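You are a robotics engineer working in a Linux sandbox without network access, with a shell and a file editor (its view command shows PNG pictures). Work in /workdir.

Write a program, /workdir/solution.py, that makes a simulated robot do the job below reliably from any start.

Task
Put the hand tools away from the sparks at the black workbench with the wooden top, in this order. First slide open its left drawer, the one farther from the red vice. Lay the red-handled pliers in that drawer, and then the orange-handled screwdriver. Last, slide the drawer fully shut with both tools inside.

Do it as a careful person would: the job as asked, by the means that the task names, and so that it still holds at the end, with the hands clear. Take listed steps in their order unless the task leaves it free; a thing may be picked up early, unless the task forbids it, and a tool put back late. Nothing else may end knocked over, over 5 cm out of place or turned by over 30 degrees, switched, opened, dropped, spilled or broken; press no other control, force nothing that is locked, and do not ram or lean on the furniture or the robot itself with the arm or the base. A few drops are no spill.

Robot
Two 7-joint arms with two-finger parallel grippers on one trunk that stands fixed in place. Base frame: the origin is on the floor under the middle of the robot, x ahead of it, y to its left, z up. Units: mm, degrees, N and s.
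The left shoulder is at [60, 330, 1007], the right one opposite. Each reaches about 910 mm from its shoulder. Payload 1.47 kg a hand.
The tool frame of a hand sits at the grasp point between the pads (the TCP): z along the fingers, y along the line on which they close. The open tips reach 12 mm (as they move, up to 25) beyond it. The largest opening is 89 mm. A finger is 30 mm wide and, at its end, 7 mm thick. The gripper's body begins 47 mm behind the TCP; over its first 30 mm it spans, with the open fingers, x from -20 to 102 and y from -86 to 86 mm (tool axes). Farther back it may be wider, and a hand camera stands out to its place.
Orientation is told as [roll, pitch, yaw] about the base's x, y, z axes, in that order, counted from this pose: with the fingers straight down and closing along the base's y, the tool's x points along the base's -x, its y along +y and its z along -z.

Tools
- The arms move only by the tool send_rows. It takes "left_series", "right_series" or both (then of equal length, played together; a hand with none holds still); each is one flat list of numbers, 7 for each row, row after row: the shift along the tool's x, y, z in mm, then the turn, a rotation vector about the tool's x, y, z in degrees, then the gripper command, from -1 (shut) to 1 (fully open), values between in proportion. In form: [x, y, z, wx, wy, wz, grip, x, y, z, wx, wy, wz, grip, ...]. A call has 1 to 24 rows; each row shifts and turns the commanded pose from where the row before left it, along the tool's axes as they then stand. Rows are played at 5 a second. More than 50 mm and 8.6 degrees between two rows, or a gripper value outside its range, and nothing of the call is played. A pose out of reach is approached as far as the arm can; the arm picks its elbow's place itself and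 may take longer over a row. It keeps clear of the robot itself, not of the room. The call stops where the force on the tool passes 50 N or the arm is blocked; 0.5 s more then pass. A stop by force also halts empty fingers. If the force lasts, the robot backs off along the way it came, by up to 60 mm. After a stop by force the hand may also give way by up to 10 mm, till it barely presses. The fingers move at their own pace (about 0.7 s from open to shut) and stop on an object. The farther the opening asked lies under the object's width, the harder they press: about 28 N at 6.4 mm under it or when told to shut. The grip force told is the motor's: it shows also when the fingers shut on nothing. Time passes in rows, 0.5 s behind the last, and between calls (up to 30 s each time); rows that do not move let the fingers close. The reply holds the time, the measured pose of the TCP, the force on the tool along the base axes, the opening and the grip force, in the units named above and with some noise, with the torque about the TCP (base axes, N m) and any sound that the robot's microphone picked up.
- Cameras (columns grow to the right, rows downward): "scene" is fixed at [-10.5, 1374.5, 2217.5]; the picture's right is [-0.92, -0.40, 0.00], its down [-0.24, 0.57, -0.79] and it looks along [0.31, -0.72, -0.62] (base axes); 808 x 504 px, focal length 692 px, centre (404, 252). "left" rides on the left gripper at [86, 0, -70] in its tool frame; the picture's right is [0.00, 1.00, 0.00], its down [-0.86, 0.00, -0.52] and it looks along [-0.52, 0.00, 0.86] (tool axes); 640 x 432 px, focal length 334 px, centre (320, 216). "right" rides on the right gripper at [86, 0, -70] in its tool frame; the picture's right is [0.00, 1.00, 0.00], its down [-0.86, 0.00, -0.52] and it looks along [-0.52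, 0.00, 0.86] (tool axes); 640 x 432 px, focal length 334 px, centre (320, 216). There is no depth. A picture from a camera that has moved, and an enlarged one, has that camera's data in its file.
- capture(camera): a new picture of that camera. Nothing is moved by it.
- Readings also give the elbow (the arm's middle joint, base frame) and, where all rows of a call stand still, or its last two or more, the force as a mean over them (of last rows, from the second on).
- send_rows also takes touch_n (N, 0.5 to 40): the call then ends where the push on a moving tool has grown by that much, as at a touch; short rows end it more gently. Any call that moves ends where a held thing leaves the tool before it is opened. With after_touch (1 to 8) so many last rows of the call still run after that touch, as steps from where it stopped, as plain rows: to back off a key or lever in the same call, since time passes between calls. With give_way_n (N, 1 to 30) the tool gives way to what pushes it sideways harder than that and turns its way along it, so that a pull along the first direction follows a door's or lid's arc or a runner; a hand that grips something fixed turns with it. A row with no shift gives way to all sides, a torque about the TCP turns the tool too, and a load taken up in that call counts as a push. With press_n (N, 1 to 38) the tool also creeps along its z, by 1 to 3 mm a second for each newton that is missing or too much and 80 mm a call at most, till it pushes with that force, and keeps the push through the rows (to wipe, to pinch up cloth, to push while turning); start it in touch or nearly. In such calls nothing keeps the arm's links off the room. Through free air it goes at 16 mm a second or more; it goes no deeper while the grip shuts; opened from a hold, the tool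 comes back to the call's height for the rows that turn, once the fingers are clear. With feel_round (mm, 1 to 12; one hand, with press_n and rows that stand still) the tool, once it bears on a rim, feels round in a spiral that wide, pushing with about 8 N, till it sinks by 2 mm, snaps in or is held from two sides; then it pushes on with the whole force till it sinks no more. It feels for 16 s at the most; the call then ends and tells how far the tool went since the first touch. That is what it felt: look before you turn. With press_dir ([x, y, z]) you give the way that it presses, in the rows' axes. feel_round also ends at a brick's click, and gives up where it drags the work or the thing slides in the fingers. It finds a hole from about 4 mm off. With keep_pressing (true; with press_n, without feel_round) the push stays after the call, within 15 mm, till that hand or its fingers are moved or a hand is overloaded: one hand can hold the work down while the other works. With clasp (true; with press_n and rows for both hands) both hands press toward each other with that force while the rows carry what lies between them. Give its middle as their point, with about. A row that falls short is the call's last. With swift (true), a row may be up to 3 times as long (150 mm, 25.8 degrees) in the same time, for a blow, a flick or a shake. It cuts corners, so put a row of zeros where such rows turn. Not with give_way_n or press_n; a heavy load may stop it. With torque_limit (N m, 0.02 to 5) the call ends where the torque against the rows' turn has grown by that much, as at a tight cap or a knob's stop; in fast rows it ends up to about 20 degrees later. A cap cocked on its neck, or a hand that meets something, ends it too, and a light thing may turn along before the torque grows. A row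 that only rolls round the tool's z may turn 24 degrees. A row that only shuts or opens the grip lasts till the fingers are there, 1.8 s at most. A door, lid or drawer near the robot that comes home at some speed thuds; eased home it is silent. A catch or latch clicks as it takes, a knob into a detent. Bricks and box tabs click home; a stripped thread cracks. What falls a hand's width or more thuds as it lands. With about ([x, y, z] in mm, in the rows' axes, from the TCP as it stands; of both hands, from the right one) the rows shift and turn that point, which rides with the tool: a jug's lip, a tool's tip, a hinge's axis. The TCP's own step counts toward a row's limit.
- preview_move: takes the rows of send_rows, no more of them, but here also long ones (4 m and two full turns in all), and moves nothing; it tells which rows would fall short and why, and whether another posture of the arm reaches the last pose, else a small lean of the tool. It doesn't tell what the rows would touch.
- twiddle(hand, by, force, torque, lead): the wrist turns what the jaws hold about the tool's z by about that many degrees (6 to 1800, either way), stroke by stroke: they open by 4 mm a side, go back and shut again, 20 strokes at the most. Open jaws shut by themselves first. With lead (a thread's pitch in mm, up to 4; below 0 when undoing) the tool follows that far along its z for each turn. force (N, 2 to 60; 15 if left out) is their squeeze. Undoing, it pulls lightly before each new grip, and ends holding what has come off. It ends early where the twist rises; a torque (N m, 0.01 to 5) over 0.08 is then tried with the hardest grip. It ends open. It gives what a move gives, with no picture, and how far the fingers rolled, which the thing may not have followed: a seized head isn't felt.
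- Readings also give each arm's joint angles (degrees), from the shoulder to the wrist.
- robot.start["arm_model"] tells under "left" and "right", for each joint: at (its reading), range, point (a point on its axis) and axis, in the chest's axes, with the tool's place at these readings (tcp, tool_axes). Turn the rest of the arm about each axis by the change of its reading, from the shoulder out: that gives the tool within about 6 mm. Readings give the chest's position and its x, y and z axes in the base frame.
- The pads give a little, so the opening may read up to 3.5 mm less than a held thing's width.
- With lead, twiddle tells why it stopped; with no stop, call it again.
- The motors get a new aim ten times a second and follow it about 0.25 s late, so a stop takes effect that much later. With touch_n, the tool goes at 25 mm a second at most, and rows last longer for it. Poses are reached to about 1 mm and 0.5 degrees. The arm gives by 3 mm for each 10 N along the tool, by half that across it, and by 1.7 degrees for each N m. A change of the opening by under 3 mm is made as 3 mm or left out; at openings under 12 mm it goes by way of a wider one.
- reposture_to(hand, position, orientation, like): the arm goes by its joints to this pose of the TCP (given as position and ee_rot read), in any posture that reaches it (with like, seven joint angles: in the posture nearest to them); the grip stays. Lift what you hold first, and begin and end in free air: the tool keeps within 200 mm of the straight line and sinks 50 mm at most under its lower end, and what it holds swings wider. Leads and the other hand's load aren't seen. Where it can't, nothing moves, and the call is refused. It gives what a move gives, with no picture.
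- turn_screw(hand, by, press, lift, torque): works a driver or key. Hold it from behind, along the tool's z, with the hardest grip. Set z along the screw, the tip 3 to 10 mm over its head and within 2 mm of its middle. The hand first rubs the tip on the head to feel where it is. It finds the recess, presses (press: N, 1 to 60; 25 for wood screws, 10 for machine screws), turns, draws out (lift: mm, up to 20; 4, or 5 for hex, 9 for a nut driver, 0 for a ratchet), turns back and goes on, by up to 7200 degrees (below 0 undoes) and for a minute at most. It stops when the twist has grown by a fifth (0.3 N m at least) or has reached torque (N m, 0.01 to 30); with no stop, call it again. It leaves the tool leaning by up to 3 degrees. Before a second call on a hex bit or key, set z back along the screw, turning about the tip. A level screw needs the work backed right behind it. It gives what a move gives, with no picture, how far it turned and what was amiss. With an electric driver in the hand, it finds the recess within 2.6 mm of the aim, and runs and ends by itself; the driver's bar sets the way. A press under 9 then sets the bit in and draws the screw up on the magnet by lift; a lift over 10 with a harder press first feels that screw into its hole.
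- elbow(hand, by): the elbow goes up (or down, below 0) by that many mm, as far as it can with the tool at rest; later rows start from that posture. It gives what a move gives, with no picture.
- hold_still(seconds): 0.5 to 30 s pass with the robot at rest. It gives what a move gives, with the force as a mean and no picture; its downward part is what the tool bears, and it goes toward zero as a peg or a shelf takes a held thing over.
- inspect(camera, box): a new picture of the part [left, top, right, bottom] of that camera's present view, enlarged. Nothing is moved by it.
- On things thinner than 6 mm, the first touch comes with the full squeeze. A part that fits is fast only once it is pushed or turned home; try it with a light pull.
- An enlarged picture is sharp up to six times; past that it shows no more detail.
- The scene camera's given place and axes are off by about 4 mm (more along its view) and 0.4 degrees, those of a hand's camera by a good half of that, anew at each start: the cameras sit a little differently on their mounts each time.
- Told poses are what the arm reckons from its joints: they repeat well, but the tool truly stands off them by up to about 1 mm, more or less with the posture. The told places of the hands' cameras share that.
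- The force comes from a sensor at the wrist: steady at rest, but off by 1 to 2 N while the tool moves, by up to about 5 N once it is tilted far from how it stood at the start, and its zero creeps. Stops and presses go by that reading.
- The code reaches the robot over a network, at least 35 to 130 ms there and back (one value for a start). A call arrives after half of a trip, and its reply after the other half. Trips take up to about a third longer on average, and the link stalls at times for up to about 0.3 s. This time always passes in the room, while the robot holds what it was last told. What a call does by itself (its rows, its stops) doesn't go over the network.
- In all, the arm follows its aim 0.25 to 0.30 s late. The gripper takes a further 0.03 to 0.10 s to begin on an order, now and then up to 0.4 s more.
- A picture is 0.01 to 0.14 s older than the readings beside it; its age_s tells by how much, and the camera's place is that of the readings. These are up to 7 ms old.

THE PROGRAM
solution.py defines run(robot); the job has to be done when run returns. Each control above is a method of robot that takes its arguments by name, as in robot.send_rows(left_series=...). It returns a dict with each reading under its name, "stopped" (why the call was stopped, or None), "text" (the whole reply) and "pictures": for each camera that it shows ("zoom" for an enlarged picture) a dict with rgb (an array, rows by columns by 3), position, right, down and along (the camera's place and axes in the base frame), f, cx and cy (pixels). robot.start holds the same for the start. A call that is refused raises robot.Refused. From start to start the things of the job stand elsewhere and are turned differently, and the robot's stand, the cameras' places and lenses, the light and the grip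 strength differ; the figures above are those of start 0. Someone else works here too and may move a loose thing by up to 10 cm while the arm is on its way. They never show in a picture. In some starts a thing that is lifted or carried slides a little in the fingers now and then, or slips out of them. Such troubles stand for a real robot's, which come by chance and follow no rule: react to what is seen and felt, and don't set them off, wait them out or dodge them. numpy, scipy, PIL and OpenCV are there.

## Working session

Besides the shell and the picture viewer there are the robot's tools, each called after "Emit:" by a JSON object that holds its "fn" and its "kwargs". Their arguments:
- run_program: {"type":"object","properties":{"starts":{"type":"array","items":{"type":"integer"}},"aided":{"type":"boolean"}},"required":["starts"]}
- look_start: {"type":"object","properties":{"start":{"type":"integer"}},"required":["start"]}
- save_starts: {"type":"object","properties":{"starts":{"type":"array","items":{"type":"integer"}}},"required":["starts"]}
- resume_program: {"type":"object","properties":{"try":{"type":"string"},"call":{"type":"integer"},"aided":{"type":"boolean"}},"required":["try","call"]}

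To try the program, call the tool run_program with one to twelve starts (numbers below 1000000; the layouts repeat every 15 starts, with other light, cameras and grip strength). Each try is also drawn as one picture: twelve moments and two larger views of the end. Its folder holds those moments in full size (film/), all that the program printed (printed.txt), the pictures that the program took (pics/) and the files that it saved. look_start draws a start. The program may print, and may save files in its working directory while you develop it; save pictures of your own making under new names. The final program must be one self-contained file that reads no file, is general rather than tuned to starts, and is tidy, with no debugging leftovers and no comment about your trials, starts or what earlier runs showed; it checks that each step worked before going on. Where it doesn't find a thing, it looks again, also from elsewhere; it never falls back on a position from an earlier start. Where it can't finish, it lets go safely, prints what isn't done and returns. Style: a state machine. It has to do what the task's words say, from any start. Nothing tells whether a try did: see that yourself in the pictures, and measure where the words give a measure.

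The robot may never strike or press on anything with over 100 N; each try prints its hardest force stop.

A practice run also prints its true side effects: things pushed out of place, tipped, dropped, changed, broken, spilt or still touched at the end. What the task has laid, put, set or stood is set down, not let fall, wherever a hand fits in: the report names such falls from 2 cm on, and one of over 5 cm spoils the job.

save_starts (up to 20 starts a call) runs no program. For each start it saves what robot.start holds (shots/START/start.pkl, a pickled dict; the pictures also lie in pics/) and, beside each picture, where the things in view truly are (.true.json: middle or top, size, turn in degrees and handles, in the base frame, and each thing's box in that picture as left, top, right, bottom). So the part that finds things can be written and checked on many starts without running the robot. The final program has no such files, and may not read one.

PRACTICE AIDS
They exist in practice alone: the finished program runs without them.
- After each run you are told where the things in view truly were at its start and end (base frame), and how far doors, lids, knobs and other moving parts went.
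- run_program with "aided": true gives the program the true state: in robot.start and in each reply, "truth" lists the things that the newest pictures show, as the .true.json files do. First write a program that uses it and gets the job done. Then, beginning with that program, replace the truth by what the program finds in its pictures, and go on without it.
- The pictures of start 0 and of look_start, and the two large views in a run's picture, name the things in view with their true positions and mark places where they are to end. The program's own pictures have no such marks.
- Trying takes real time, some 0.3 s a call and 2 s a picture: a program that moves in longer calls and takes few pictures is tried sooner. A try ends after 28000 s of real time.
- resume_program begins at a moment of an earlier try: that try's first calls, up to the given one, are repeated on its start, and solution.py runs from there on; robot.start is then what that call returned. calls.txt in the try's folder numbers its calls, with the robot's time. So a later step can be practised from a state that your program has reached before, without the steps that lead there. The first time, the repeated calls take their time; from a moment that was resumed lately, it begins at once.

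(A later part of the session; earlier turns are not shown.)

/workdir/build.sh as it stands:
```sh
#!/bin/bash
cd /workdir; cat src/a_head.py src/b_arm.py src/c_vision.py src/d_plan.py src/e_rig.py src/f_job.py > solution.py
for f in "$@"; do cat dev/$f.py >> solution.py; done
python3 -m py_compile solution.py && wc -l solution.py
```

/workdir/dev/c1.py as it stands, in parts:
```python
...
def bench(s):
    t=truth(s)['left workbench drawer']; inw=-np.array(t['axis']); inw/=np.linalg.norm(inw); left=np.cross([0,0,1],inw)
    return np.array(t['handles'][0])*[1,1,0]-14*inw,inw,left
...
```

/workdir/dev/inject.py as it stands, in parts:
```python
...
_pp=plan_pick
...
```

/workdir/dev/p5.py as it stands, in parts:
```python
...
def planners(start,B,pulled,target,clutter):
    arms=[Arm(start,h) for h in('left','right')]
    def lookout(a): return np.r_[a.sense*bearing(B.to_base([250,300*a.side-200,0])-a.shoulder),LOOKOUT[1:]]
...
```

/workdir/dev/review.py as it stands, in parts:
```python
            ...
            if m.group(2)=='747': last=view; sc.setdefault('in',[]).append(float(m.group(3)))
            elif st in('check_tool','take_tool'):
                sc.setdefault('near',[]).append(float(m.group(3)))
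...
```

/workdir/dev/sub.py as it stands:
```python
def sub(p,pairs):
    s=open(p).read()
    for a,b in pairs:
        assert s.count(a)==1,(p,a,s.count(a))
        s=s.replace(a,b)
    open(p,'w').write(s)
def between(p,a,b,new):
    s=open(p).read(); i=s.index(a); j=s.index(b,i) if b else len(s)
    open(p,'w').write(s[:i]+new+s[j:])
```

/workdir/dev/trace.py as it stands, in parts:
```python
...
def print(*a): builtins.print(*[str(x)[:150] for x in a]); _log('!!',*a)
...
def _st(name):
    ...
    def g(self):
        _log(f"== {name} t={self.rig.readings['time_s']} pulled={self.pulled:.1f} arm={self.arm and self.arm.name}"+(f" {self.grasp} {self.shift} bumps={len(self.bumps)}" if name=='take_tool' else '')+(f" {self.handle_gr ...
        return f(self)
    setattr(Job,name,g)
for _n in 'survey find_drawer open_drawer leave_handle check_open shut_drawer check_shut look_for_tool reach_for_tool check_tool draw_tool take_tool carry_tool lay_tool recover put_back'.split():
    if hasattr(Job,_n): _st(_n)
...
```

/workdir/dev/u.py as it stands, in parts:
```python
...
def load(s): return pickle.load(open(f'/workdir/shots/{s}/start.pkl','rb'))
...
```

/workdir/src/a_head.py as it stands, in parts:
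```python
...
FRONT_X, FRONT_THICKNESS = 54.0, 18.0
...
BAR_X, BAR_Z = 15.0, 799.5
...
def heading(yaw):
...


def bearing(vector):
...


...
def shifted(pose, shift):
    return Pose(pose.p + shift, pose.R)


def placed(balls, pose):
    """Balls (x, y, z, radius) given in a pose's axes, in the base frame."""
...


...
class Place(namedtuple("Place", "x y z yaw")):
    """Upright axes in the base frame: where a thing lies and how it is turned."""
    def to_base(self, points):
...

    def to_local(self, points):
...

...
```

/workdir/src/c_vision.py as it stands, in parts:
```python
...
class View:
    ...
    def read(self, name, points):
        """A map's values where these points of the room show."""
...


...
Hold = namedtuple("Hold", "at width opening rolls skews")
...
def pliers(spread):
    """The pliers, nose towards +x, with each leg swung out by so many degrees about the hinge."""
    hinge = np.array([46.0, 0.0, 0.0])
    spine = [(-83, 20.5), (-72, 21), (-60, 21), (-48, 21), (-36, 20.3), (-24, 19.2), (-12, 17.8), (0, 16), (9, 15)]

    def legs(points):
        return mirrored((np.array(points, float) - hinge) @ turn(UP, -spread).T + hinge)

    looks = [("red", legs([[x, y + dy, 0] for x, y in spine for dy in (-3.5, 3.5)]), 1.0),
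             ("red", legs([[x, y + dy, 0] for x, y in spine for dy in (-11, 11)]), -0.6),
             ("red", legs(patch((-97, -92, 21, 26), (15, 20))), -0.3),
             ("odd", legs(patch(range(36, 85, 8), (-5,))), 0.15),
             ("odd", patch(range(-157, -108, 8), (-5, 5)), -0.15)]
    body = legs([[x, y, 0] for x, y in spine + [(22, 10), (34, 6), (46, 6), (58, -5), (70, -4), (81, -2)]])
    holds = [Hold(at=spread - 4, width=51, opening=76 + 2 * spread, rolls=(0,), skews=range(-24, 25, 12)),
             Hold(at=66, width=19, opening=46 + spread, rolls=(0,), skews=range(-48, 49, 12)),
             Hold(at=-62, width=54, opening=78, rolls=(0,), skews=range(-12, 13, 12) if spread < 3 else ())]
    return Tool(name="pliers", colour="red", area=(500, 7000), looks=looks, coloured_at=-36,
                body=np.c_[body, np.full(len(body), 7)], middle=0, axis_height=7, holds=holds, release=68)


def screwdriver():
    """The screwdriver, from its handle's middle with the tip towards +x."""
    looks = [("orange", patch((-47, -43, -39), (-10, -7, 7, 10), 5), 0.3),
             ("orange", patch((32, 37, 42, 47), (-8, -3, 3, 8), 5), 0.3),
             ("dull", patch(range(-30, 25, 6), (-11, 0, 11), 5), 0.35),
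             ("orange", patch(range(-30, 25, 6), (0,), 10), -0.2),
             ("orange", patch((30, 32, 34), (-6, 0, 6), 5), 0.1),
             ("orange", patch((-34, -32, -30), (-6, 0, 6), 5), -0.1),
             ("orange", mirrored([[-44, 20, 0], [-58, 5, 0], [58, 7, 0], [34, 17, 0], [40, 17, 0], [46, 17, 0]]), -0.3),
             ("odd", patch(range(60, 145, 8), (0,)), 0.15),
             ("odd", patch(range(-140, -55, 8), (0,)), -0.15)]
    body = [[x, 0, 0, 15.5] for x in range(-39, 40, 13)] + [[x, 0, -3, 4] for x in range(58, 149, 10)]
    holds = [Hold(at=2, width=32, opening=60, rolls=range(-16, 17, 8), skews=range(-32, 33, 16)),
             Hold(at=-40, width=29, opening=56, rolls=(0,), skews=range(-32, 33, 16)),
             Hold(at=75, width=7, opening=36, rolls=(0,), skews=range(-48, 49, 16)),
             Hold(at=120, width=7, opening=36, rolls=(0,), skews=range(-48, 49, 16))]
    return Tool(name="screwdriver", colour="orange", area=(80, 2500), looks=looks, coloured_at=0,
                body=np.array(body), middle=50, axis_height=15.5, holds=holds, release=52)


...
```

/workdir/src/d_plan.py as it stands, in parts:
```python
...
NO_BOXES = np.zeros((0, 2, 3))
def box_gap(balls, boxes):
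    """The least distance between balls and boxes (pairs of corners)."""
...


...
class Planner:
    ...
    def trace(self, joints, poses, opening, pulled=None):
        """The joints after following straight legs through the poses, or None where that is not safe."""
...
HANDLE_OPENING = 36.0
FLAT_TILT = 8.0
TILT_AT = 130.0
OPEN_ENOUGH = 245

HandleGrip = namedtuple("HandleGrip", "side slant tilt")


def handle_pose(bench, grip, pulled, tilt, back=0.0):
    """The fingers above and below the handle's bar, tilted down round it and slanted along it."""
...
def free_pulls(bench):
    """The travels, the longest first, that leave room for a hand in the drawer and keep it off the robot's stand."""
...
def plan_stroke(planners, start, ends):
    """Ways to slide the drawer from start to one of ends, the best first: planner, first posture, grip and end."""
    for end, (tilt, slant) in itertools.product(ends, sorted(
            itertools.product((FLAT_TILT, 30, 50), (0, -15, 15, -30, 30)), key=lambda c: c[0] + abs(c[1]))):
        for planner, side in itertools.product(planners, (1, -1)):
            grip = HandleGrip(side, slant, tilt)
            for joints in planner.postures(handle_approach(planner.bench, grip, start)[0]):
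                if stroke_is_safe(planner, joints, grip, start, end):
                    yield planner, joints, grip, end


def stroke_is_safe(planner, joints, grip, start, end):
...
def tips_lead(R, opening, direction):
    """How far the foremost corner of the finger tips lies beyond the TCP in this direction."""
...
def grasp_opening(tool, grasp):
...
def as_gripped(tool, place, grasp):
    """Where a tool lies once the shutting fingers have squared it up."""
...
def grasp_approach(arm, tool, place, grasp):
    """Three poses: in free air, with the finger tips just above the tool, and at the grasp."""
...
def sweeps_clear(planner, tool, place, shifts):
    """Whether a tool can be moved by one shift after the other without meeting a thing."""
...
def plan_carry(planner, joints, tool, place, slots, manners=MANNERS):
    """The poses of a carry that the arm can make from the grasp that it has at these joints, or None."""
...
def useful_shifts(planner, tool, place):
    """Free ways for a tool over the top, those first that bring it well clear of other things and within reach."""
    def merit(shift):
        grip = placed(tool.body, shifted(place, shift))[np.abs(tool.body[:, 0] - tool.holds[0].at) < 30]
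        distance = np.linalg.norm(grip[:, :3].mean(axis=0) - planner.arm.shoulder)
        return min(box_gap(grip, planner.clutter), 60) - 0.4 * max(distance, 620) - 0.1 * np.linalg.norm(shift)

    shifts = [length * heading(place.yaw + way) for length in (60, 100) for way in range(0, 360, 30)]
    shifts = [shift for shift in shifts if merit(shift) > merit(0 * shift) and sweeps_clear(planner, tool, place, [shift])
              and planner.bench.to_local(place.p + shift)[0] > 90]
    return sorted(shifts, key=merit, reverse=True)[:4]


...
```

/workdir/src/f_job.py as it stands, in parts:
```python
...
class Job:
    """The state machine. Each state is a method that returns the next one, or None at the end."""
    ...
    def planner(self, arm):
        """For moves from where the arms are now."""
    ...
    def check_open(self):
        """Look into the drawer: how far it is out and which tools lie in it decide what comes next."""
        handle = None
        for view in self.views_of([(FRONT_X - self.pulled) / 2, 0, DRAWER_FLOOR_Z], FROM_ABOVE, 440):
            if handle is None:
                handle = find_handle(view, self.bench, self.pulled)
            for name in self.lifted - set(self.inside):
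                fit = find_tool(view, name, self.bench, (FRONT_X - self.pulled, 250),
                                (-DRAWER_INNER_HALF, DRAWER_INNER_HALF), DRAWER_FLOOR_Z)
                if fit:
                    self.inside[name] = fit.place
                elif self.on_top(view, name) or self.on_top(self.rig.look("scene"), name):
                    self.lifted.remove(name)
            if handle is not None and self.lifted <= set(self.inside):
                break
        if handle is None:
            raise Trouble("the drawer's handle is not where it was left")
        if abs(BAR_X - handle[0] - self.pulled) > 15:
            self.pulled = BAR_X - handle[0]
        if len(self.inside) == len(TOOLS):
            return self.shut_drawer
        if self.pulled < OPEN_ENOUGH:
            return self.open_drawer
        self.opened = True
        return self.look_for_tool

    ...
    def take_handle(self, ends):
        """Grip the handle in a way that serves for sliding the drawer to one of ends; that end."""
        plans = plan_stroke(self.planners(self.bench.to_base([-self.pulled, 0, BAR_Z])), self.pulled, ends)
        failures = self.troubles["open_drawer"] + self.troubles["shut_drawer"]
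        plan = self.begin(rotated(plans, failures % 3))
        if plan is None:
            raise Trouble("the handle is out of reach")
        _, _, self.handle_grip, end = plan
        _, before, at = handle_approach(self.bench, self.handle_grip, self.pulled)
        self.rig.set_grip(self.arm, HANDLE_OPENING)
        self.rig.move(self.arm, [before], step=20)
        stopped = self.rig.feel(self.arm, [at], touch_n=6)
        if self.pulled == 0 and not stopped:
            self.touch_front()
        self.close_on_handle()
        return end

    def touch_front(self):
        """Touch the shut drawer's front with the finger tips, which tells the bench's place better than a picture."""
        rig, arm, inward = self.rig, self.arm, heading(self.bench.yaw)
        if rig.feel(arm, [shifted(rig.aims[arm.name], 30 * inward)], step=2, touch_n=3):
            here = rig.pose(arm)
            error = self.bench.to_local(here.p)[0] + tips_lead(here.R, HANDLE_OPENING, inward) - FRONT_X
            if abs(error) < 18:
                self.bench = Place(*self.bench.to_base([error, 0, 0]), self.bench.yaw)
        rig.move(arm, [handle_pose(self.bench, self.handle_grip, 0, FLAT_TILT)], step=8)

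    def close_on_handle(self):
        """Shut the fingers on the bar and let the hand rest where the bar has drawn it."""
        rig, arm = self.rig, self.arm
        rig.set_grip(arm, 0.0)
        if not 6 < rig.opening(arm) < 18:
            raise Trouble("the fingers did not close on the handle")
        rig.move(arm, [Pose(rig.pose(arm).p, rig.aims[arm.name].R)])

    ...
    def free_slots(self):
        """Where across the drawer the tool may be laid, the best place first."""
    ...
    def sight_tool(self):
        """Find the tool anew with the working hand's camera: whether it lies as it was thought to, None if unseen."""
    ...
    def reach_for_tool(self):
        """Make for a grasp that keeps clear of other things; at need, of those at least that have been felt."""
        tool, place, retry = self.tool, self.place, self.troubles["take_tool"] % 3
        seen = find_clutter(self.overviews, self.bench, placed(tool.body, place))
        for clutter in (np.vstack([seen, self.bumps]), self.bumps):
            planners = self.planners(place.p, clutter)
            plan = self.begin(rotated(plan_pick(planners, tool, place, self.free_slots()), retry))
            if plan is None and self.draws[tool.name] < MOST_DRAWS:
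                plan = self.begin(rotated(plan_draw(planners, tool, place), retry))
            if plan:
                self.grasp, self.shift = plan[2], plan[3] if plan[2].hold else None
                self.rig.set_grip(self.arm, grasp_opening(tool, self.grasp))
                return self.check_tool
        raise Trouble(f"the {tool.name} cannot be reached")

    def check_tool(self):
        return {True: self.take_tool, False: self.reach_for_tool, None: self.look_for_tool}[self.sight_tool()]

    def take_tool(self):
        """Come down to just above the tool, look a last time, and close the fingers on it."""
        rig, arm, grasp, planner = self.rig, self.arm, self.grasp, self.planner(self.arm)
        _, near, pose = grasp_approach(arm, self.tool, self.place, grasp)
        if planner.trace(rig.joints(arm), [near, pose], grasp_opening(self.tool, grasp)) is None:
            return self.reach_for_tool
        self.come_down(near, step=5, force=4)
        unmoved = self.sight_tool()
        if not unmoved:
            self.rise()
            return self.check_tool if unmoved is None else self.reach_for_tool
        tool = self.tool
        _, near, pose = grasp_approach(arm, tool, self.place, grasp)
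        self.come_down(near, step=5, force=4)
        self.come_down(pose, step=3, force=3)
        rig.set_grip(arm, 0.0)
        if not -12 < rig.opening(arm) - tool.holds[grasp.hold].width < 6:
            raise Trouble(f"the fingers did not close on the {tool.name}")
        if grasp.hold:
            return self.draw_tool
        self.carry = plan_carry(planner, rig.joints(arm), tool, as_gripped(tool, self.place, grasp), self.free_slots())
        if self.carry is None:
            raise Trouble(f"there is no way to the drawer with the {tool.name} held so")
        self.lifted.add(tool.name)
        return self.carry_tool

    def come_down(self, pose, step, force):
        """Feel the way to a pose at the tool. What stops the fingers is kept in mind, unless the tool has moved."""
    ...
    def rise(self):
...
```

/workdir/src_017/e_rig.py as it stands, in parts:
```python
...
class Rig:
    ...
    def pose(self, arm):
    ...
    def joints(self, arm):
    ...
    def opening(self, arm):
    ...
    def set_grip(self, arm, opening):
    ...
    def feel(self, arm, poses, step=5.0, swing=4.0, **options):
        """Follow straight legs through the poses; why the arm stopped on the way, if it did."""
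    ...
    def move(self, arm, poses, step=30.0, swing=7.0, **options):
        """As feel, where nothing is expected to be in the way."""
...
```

View /workdir/pics/m.png

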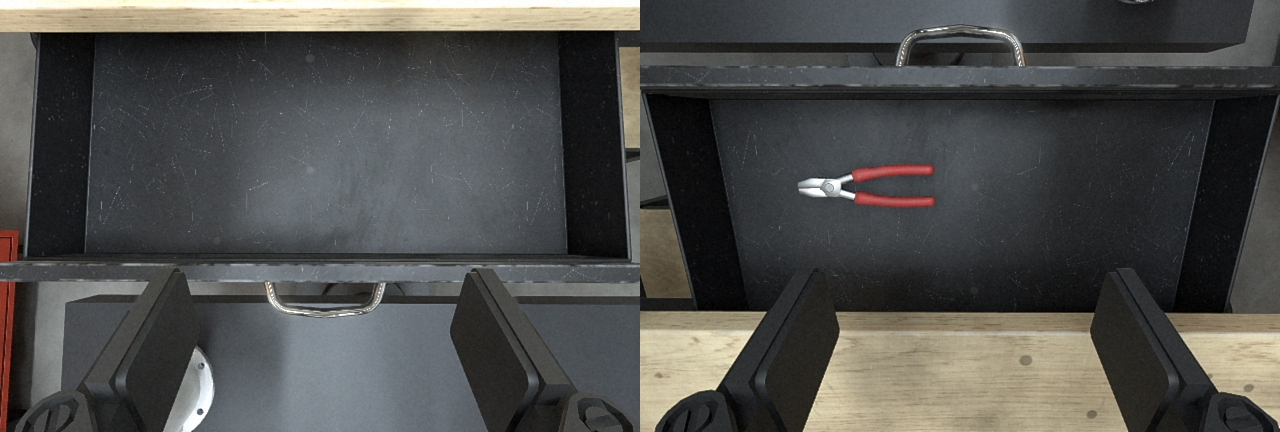

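```bash
cd /workdir && python3 - <<'E'
import sys; sys.path.insert(0,'dev')
from sub import *
sub('src/c_vision.py',[
("Hold(at=66, width=19, opening=46 + spread,","Hold(at=66, width=26, opening=50 + spread,"),
("Hold(at=-62, width=54, opening=78,","Hold(at=-62, width=56, opening=78,"),
("Hold(at=-40, width=29, opening=56,","Hold(at=-40, width=32, opening=58,"),
])
sub('src/d_plan.py',[
("""OPEN_ENOUGH = 245
""","""OPEN_ENOUGH = 245
# The handle has to be within reach even this much farther out than the drawer is pulled.
RESERVE = 15
"""),
("if stroke_is_safe(planner, joints, grip, start, end):","if stroke_is_safe(planner, joints, grip, start, end + RESERVE * (end > start)):"),
("""    shifts = [length * heading(place.yaw + way) for length in (60, 100) for way in range(0, 360, 30)]
    shifts = [shift for shift in shifts if merit(shift) > merit(0 * shift) and sweeps_clear(planner, tool, place, [shift])
              and planner.bench.to_local(place.p + shift)[0] > 90]
    return sorted(shifts, key=merit, reverse=True)[:4]
""","""    def useful(shift):
        return (merit(shift) > merit(0 * shift) and planner.bench.to_local(place.p + shift)[0] > 90
                and sweeps_clear(planner, tool, place, [shift]))

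    shifts = [length * heading(place.yaw + way) for length in (60, 100) for way in range(0, 360, 30)]
    return sorted(filter(useful, shifts), key=merit, reverse=True)[:4]
"""),
])
sub('src/f_job.py',[
("""        if abs(BAR_X - handle[0] - self.pulled) > 15:
""","""        if abs(BAR_X - handle[0] - self.pulled) > (8 if self.troubles["shut_drawer"] else 20):
"""),
("""        if self.pulled == 0 and not stopped:
            self.touch_front()
""","""        if self.pulled == 0 and not stopped:
            end += min(0.0, self.touch_front())
"""),
('''        """Touch the shut drawer's front with the finger tips, which tells the bench's place better than a picture."""
        rig, arm, inward = self.rig, self.arm, heading(self.bench.yaw)
        if rig.feel(arm, [shifted(rig.aims[arm.name], 30 * inward)], step=2, touch_n=3):
            here = rig.pose(arm)
            error = self.bench.to_local(here.p)[0] + tips_lead(here.R, HANDLE_OPENING, inward) - FRONT_X
            if abs(error) < 18:
                self.bench = Place(*self.bench.to_base([error, 0, 0]), self.bench.yaw)
        rig.move(arm, [handle_pose(self.bench, self.handle_grip, 0, FLAT_TILT)], step=8)
''','''        """Correct the bench's place by touching the shut drawer's front; how much farther off it is than thought."""
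        rig, arm, inward = self.rig, self.arm, heading(self.bench.yaw)
        touched = rig.feel(arm, [shifted(rig.aims[arm.name], 30 * inward)], step=2, touch_n=3)
        here = rig.pose(arm)
        error = self.bench.to_local(here.p)[0] + tips_lead(here.R, HANDLE_OPENING, inward) - FRONT_X
        if not touched or abs(error) > 18:
            error = 0.0
        self.bench = Place(*self.bench.to_base([error, 0, 0]), self.bench.yaw)
        rig.move(arm, [handle_pose(self.bench, self.handle_grip, 0, FLAT_TILT)], step=8)
        return error
'''),
("""        unmoved = self.sight_tool()
        if not unmoved:
            self.rise()
            return self.check_tool if unmoved is None else self.reach_for_tool
""","""        unmoved = self.sight_tool()
        if not unmoved:
            self.rise()
            if unmoved is False:
                return self.reach_for_tool
            if (state := self.check_tool()) != self.take_tool:    # else it was only hidden from so near
                return state
"""),
("""        if not -12 < rig.opening(arm) - tool.holds[grasp.hold].width < 6:
""","""        width = tool.holds[grasp.hold].width
        if not 0.7 * width < rig.opening(arm) < width + 6:
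"""),
])
E
grep -n "OPEN_ENOUGH" src/*.py; python3 --version; for r in 016 017 018; do python3 dev/review.py $r | sed 's/.* w //' ; done | tr ' ' '\n' | grep '^[0-9]' | sort -n | uniq -c | tr '\n' ' '
```

```text
src/d_plan.py:116:OPEN_ENOUGH = 245
src/d_plan.py:151:    return [pulled for pulled in range(300, OPEN_ENOUGH, -10) if gap(pulled) > 8] or [OPEN_ENOUGH + 5]
src/f_job.py:173:        if self.pulled < OPEN_ENOUGH:
Python 3.13.15
      1 0.0       4 33.1       5 33.2       2 33.3       9 33.5      10 33.6       4 33.7       5 34.0       2 34.1       2 34.3       1 34.4       1 46.8       1 48.7       4 48.8       2 48.9       1 49.0       5 49.1       4 49.2       2 49.6       2 49.7       1 49.9       1 50.0       4 50.8       2 51.1       1 51.3       1 51.6       1 51.7       3 52.0       2 52.4       1 52.8       1 52.9       1 53.2 
```

```bash
cd /workdir && python3 - <<'E'
import sys; sys.path.insert(0,'dev')
from sub import *
between('src/f_job.py',"    def check_tool(self):","        rig.set_grip(arm, 0.0)\n        width",'''    def check_tool(self):
        return {True: self.near_tool, False: self.reach_for_tool, None: self.look_for_tool}[self.sight_tool()]

    def near_tool(self):
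        """Come down to just above the tool and look a last time; from higher up again, if it is hidden from there."""
        rig, arm = self.rig, self.arm
        _, near, pose = grasp_approach(arm, self.tool, self.place, self.grasp)
        if self.planner(arm).trace(rig.joints(arm), [near, pose], grasp_opening(self.tool, self.grasp)) is None:
            return self.reach_for_tool
        self.come_down(near, step=5, force=4)
        unmoved = self.sight_tool()
        if not unmoved:
            self.rise()
        if unmoved is None:
            unmoved = self.sight_tool()
        return {True: self.take_tool, False: self.reach_for_tool, None: self.look_for_tool}[unmoved]

    def take_tool(self):
        rig, arm, tool, grasp = self.rig, self.arm, self.tool, self.grasp
        _, near, pose = grasp_approach(arm, tool, self.place, grasp)
        self.come_down(near, step=5, force=4)
        self.come_down(pose, step=3, force=3)
''')
sub('src/f_job.py',[
("""        self.carry = plan_carry(planner, rig.joints(arm), tool, as_gripped(tool, self.place, grasp), self.free_slots())
""","""        self.carry = plan_carry(self.planner(arm), rig.joints(arm), tool, as_gripped(tool, self.place, grasp),
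                                self.free_slots())
"""),
("""        tool, place, retry = self.tool, self.place, self.troubles["take_tool"] % 3
""","""        tool, place = self.tool, self.place
        retry = (self.troubles["near_tool"] + self.troubles["take_tool"]) % 3
"""),
])
sub('dev/trace.py',[("check_tool draw_tool","check_tool near_tool draw_tool"),("if name=='take_tool'","if name=='near_tool'")])
s=open('dev/review.py').read().replace("('check_tool','take_tool')","('check_tool','near_tool')"); open('dev/review.py','w').write(s)
E
sed -n '/def reach_for_tool/,/def draw_tool/p' src/f_job.py; ./build.sh trace inject; cd dev; timeout 500 python3 - <<'E'
from p5 import *
from c1 import bench as tb
for s in (4,10,2):
    start=load(s); O,a,b=tb(s)
    for dx in (-8,-4,0,4,8):
        B0=Place(*(O+[dx,0,0]),bearing(a)); t=time.process_time()
        r=next(plan_stroke(planners(start,B0,0,B0.to_base([0,0,800]),NO_BOXES),0,free_pulls(B0)),None); t=time.process_time()-t
        B1=Place(*O,bearing(a)); end=r[3]+min(0,-dx)
        rs=list(itertools.islice(plan_stroke(planners(start,B1,end,B1.to_base([-end,0,800]),NO_BOXES),end,[0]),6))
        print(s,dx,r[0].arm.name,tuple(r[2]),r[3],end,f'{t:.1f}s',[(x[0].arm.name[0],tuple(x[2])) for x in rs])
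E
```

```text
    def reach_for_tool(self):
        """Make for a grasp that keeps clear of other things; at need, of those at least that have been felt."""
        tool, place = self.tool, self.place
        retry = (self.troubles["near_tool"] + self.troubles["take_tool"]) % 3
        seen = find_clutter(self.overviews, self.bench, placed(tool.body, place))
        for clutter in (np.vstack([seen, self.bumps]), self.bumps):
            planners = self.planners(place.p, clutter)
            plan = self.begin(rotated(plan_pick(planners, tool, place, self.free_slots()), retry))
            if plan is None and self.draws[tool.name] < MOST_DRAWS:
                plan = self.begin(rotated(plan_draw(planners, tool, place), retry))
            if plan:
                self.grasp, self.shift = plan[2], plan[3] if plan[2].hold else None
                self.rig.set_grip(self.arm, grasp_opening(tool, self.grasp))
                return self.check_tool
        raise Trouble(f"the {tool.name} cannot be reached")

    def check_tool(self):
        return {True: self.near_tool, False: self.reach_for_tool, None: self.look_for_tool}[self.sight_tool()]

    def near_tool(self):
        """Come down to just above the tool and look a last time; from higher up again, if it is hidden from there."""
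        rig, arm = self.rig, self.arm
        _, near, pose = grasp_approach(arm, self.tool, self.place, self.grasp)
        if self.planner(arm).trace(rig.joints(arm), [near, pose], grasp_opening(self.tool, self.grasp)) is None:
            return self.reach_for_tool
        self.come_down(near, step=5, force=4)
        unmoved = self.sight_tool()
        if not unmoved:
            self.rise()
        if unmoved is None:
            unmoved = self.sight_tool()
        return {True: self.take_tool, False: self.reach_for_tool, None: self.look_for_tool}[unmoved]

    def take_tool(self):
        rig, arm, tool, grasp = self.rig, self.arm, self.tool, self.grasp
        _, near, pose = grasp_approach(arm, tool, self.place, grasp)
        self.come_down(near, step=5, force=4)
        self.come_down(pose, step=3, force=3)
        rig.set_grip(arm, 0.0)
        width = tool.holds[grasp.hold].width
        if not 0.7 * width < rig.opening(arm) < width + 6:
            raise Trouble(f"the fingers did not close on the {tool.name}")
        if grasp.hold:
            return self.draw_tool
        self.carry = plan_carry(self.planner(arm), rig.joints(arm), tool, as_gripped(tool, self.place, grasp),
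                                self.free_slots())
        if self.carry is None:
            raise Trouble(f"there is no way to the drawer with the {tool.name} held so")
        self.lifted.add(tool.name)
        return self.carry_tool

    def come_down(self, pose, step, force):
        """Feel the way to a pose at the tool. What stops the fingers is kept in mind, unless the tool has moved."""
        rig, arm = self.rig, self.arm
        if rig.feel(arm, [pose], step=step, touch_n=force) and np.linalg.norm(rig.pose(arm).p - pose.p) > 4:
            tips = placed(finger_balls(rig.opening(arm) + 10), rig.pose(arm))[::4, :3]
            self.rise()
            if self.sight_tool():
                self.bumps = np.vstack([self.bumps, np.stack([tips * [1, 1, 0] - 3, tips + 3], axis=1)])
            raise Trouble("the fingers met something on their way down")

    def draw_tool(self):
1456 solution.py
4 -8 right (1, 30, 50) 270 270 8.6s [('l', (1, 15, 50)), ('l', (-1, 15, 50)), ('r', (1, 15, 50)), ('r', (-1, 15, 50)), ('r', (1, 30, 50)), ('r', (-1, 30, 50))]
4 -4 right (1, 30, 50) 280 280 7.0s [('l', (1, 15, 50)), ('l', (-1, 15, 50)), ('r', (1, 15, 50)), ('r', (-1, 15, 50)), ('r', (1, 30, 50)), ('r', (-1, 30, 50))]
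4 0 right (1, 30, 50) 280 280 6.8s [('l', (1, 15, 50)), ('l', (-1, 15, 50)), ('r', (1, 15, 50)), ('r', (-1, 15, 50)), ('r', (1, 30, 50)), ('r', (-1, 30, 50))]
4 4 right (1, 30, 50) 280 276 7.4s [('l', (1, 15, 50)), ('l', (-1, 15, 50)), ('r', (1, 15, 50)), ('r', (-1, 15, 50)), ('r', (1, 30, 50)), ('r', (-1, 30, 50))]
4 8 right (1, 30, 50) 290 282 4.9s [('r', (1, 30, 50)), ('r', (-1, 30, 50))]
10 -8 right (1, 0, 30) 300 300 0.6s [('r', (1, 0, 8.0)), ('l', (-1, 15, 8.0)), ('r', (1, 15, 8.0)), ('r', (-1, 15, 8.0)), ('r', (1, 0, 30)), ('l', (-1, 30, 8.0))]
10 -4 left (-1, 15, 8.0) 300 300 0.4s [('r', (1, 0, 8.0)), ('l', (-1, 15, 8.0)), ('r', (1, 15, 8.0)), ('r', (-1, 15, 8.0)), ('r', (1, 0, 30)), ('l', (-1, 30, 8.0))]
10 0 right (1, 0, 8.0) 300 300 0.1s [('r', (1, 0, 8.0)), ('l', (-1, 15, 8.0)), ('r', (1, 15, 8.0)), ('r', (-1, 15, 8.0)), ('r', (1, 0, 30)), ('l', (-1, 30, 8.0))]
10 4 right (1, 0, 8.0) 300 296 0.1s [('r', (1, 0, 8.0)), ('l', (-1, 15, 8.0)), ('r', (1, 15, 8.0)), ('r', (-1, 15, 8.0)), ('r', (1, 0, 30)), ('l', (-1, 30, 8.0))]
10 8 right (1, 0, 8.0) 300 292 0.1s [('r', (1, 0, 8.0)), ('l', (-1, 15, 8.0)), ('r', (1, 15, 8.0)), ('r', (-1, 15, 8.0)), ('r', (1, 0, 30)), ('l', (-1, 30, 8.0))]
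2 -8 right (1, 0, 8.0) 270 270 0.1s [('r', (1, 0, 8.0)), ('r', (-1, 0, 8.0)), ('r', (1, -15, 8.0)), ('r', (-1, -15, 8.0)), ('r', (1, 15, 8.0)), ('r', (-1, 15, 8.0))]
2 -4 right (1, 0, 8.0) 270 270 0.1s [('r', (1, 0, 8.0)), ('r', (-1, 0, 8.0)), ('r', (1, -15, 8.0)), ('r', (-1, -15, 8.0)), ('r', (1, 15, 8.0)), ('r', (-1, 15, 8.0))]
2 0 right (1, 0, 8.0) 280 280 0.1s [('r', (1, 0, 8.0)), ('r', (-1, 0, 8.0)), ('r', (1, -15, 8.0)), ('r', (-1, -15, 8.0)), ('r', (1, 15, 8.0)), ('r', (-1, 15, 8.0))]
2 4 right (1, 0, 8.0) 280 276 0.1s [('r', (1, 0, 8.0)), ('r', (-1, 0, 8.0)), ('r', (1, -15, 8.0)), ('r', (-1, -15, 8.0)), ('r', (1, 15, 8.0)), ('r', (-1, 15, 8.0))]
2 8 right (1, 0, 8.0) 290 282 0.1s [('r', (1, 0, 8.0)), ('r', (-1, 0, 8.0)), ('r', (1, -15, 8.0)), ('r', (-1, -15, 8.0)), ('r', (1, 15, 8.0)), ('r', (-1, 15, 8.0))]
```

```bash
cd /workdir && cat > dev/mischief.py <<'E'

# ---- development: first draws each tool right next to other things, then goes on as usual
_done=set(); _pp=plan_pick; _us=useful_shifts; _dt=Job.draw_tool
def plan_pick(planners,tool,place,slots):
    if tool.name not in _done and len(planners[0].clutter): return iter(())
    _done.add(tool.name)
    return _pp(planners,tool,place,slots)
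def useful_shifts(planner,tool,place):
    if tool.name in _done: return _us(planner,tool,place)
    def gap(shift): return box_gap(placed(tool.body,shifted(place,shift))[np.abs(tool.body[:,0]-tool.holds[0].at)<14],planner.clutter)
    shifts=[l*heading(w) for l in range(20,170,8) for w in range(0,360,8)]
    shifts=sorted([s for s in shifts if 2<gap(s)<25],key=gap)
    return list(itertools.islice((s for s in shifts if sweeps_clear(planner,tool,place,[s])),6))
@functools.wraps(_dt)
def _dt2(self):
    if self.tool.name not in _done: _done.add(self.tool.name); self.draws[self.tool.name]-=1; print('mischief',self.tool.name,self.shift)
    return _dt(self)
Job.draw_tool=_dt2
E
./build.sh trace mischief
```

```text
1457 solution.py
```

Emit:
{"fn": "run_program", "kwargs": {"starts": [4,11,7,2,14,6,9], "aided": true}}

```text
start 4: the program ran to its end; ended at 987 s after 633 calls; force stops 0; side effects: tape measure was pushed out of place; picture: runs/022_start4/film.png
truly, at the start (base frame, mm): left workbench drawer middle [645.0, 129.0, 778.0], slid to 0.0 (shut 0.0, open 415.0); pliers middle [547.0, -133.0, 908.0], turned 172.0 degrees; cross screwdriver middle [755.0, 69.0, 915.0], turned 149.0 degrees; tape measure middle [700.0, -181.0, 933.0], turned 0.0 degrees
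truly, at the end (base frame, mm): left workbench drawer middle [371.0, 129.0, 778.0], slid to 274.1 (shut 0.0, open 415.0); pliers middle [353.0, 3.0, 755.0], turned 90.0 degrees; left workbench drawer inside top [472.0, 129.0, 747.0], turned -90.0 degrees; cross screwdriver middle [755.0, 69.0, 915.0], turned 149.0 degrees
truly, parts that move: left workbench drawer slides from 0 (shut) to 415 (open) mm: 0 at the start, 0 to 274.1 on the way, 274.1 at the end
mischief pliers [146.6  20.6   0. ]
Not done: laying the screwdriver in the drawer, shutting the drawer.

start 11: the program ran to its end; ended at 552 s after 319 calls; force stops 0; side effects: none; picture: runs/022_start11/film.png
truly, at the start (base frame, mm): left workbench drawer middle [645.0, 129.0, 778.0], slid to 0.0 (shut 0.0, open 415.0); pliers middle [812.0, -403.0, 908.0], turned 117.0 degrees; cross screwdriver middle [753.0, -121.0, 915.0], turned 64.0 degrees
truly, at the end (base frame, mm): left workbench drawer middle [645.0, 129.0, 778.0], slid to 0.0 (shut 0.0, open 415.0); pliers middle [656.0, -27.0, 755.0], turned 91.0 degrees; cross screwdriver middle [621.0, 255.0, 762.0], turned 90.0 degrees
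truly, parts that move: left workbench drawer slides from 0 (shut) to 415 (open) mm: 0 at the start, 0 to 279.8 on the way, 0 at the end; right workbench drawer slides from 0 (shut) to 415 (open) mm: 0 at the start, 0 to 0 on the way, 0 at the end; vice jaw slides from 0 (shut) to 80 (open) mm: 0 at the start, 0 to 0 on the way, 0 at the end
mischief pliers [-28.5 -70.5   0. ]
carry_tool: the pliers slipped from the fingers
carry_tool: the pliers slipped from the fingers
Both tools are in the left drawer, and it is shut.

start 7: the program ran to its end; ended at 363 s after 192 calls; force stops 0; side effects: none; picture: runs/022_start7/film.png
truly, at the start (base frame, mm): left workbench drawer middle [645.0, 129.0, 778.0], slid to 0.0 (shut 0.0, open 415.0); pliers middle [873.0, -133.0, 908.0], turned -135.0 degrees; cross screwdriver middle [628.0, 21.0, 915.0], turned 166.0 degrees
truly, at the end (base frame, mm): left workbench drawer middle [645.0, 129.0, 778.0], slid to -0.0 (shut 0.0, open 415.0)
truly, parts that move: left workbench drawer slides from 0 (shut) to 415 (open) mm: 0 at the start, 0 to 277.1 on the way, -0 at the end; right workbench drawer slides from 0 (shut) to 415 (open) mm: 0 at the start, 0 to 0 on the way, 0 at the end
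mischief pliers [-126.2   91.7    0. ]
carry_tool: the pliers slipped from the fingers
carry_tool: the screwdriver slipped from the fingers
carry_tool: the screwdriver slipped from the fingers
Both tools are in the left drawer, and it is shut.

start 2: the program ran to its end; ended at 985 s after 682 calls; force stops 0; side effects: none; picture: runs/022_start2/film.png
truly, at the start (base frame, mm): left workbench drawer middle [689.0, -506.0, 778.0], slid to 0.0 (shut 0.0, open 415.0); pliers middle [489.0, -667.0, 908.0], turned 98.0 degrees; cross screwdriver middle [723.0, -585.0, 915.0], turned 145.0 degrees; tape measure middle [398.0, -822.0, 933.0], turned -45.0 degrees
truly, at the end (base frame, mm): left workbench drawer middle [495.0, -312.0, 778.0], slid to 274.3 (shut 0.0, open 415.0); pliers middle [401.0, -387.0, 755.0], turned 43.0 degrees; left workbench drawer inside top [566.0, -384.0, 747.0], turned -135.0 degrees; cross screwdriver middle [866.0, -611.0, 915.0], turned 147.0 degrees
truly, parts that move: left workbench drawer slides from 0 (shut) to 415 (open) mm: 0 at the start, 0 to 274.3 on the way, 274.3 at the end; right workbench drawer slides from 0 (shut) to 415 (open) mm: 0 at the start, 0 to 0 on the way, 0 at the end
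mischief pliers [ -17.1 -163.1    0. ]
mischief screwdriver [146.6 -20.6   0. ]
Not done: laying the screwdriver in the drawer, shutting the drawer.

start 14: the program ran to its end; ended at 1057 s after 621 calls; force stops 0; side effects: none; picture: runs/022_start14/film.png
truly, at the start (base frame, mm): left workbench drawer middle [845.0, 129.0, 778.0], slid to 0.0 (shut 0.0, open 415.0); pliers middle [775.0, -419.0, 908.0], turned 48.0 degrees; cross screwdriver middle [749.0, -218.0, 915.0], turned -119.0 degrees
truly, at the end (base frame, mm): left workbench drawer middle [547.0, 129.0, 778.0], slid to 298.2 (shut 0.0, open 415.0); pliers middle [547.0, 1.0, 755.0], turned 84.0 degrees; left workbench drawer inside top [648.0, 129.0, 747.0], turned -90.0 degrees; cross screwdriver middle [749.0, -218.0, 915.0], turned -122.0 degrees
truly, parts that move: left workbench drawer slides from 0 (shut) to 415 (open) mm: 0 at the start, 0 to 298.2 on the way, 298.2 at the end; right workbench drawer slides from 0 (shut) to 415 (open) mm: 0 at the start, 0 to 0 on the way, 0 at the end; vice jaw slides from 0 (shut) to 80 (open) mm: 0 at the start, 0 to 0 on the way, 0 at the end; vice screw bar turns from 0 (shut) to 200 (open) degrees: 0 at the start, 0 to 0 on the way, 0 at the end
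mischief pliers [-12.1 115.4   0. ]
take_tool: the fingers did not close on the screwdriver
take_tool: the fingers did not close on the screwdriver
Not done: laying the screwdriver in the drawer, shutting the drawer.

start 6: the program ran to its end; ended at 285 s after 139 calls; force stops 0; side effects: none; picture: runs/022_start6/film.png
truly, at the start (base frame, mm): left workbench drawer middle [760.0, -506.0, 778.0], slid to 0.0 (shut 0.0, open 415.0); pliers middle [622.0, -653.0, 908.0], turned 164.0 degrees; cross screwdriver middle [726.0, -430.0, 915.0], turned -129.0 degrees
truly, at the end (base frame, mm): left workbench drawer middle [760.0, -506.0, 778.0], slid to -0.0 (shut 0.0, open 415.0); pliers middle [662.0, -578.0, 755.0], turned -133.0 degrees; cross screwdriver middle [840.0, -411.0, 762.0], turned -134.0 degrees
truly, parts that move: left workbench drawer slides from 0 (shut) to 415 (open) mm: 0 at the start, 0 to 298 on the way, -0 at the end; right workbench drawer slides from 0 (shut) to 415 (open) mm: 0 at the start, 0 to 0 on the way, 0 at the end
mischief pliers [-93.8 -68.2   0. ]
Both tools are in the left drawer, and it is shut.

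start 9: the program ran to its end; ended at 286 s after 140 calls; force stops 0; side effects: none; picture: runs/022_start9/film.png
truly, at the start (base frame, mm): left workbench drawer middle [845.0, 79.0, 778.0], slid to 0.0 (shut 0.0, open 415.0); pliers middle [714.0, -400.0, 908.0], turned 33.0 degrees; cross screwdriver middle [732.0, -88.0, 915.0], turned 80.0 degrees
truly, at the end (base frame, mm): left workbench drawer middle [845.0, 79.0, 778.0], slid to 0.1 (shut 0.0, open 415.0)
truly, parts that move: left workbench drawer slides from 0 (shut) to 415 (open) mm: 0 at the start, 0 to 300 on the way, 0.1 at the end; right workbench drawer slides from 0 (shut) to 415 (open) mm: 0 at the start, 0 to 0 on the way, 0 at the end; vice jaw slides from 0 (shut) to 80 (open) mm: 0 at the start, 0 to 0 on the way, 0 at the end; vice screw bar turns from 0 (shut) to 200 (open) degrees: 0 at the start, 0 to 0 on the way, 0 at the end
mischief pliers [95.  79.7  0. ]
Both tools are in the left drawer, and it is shut.
```

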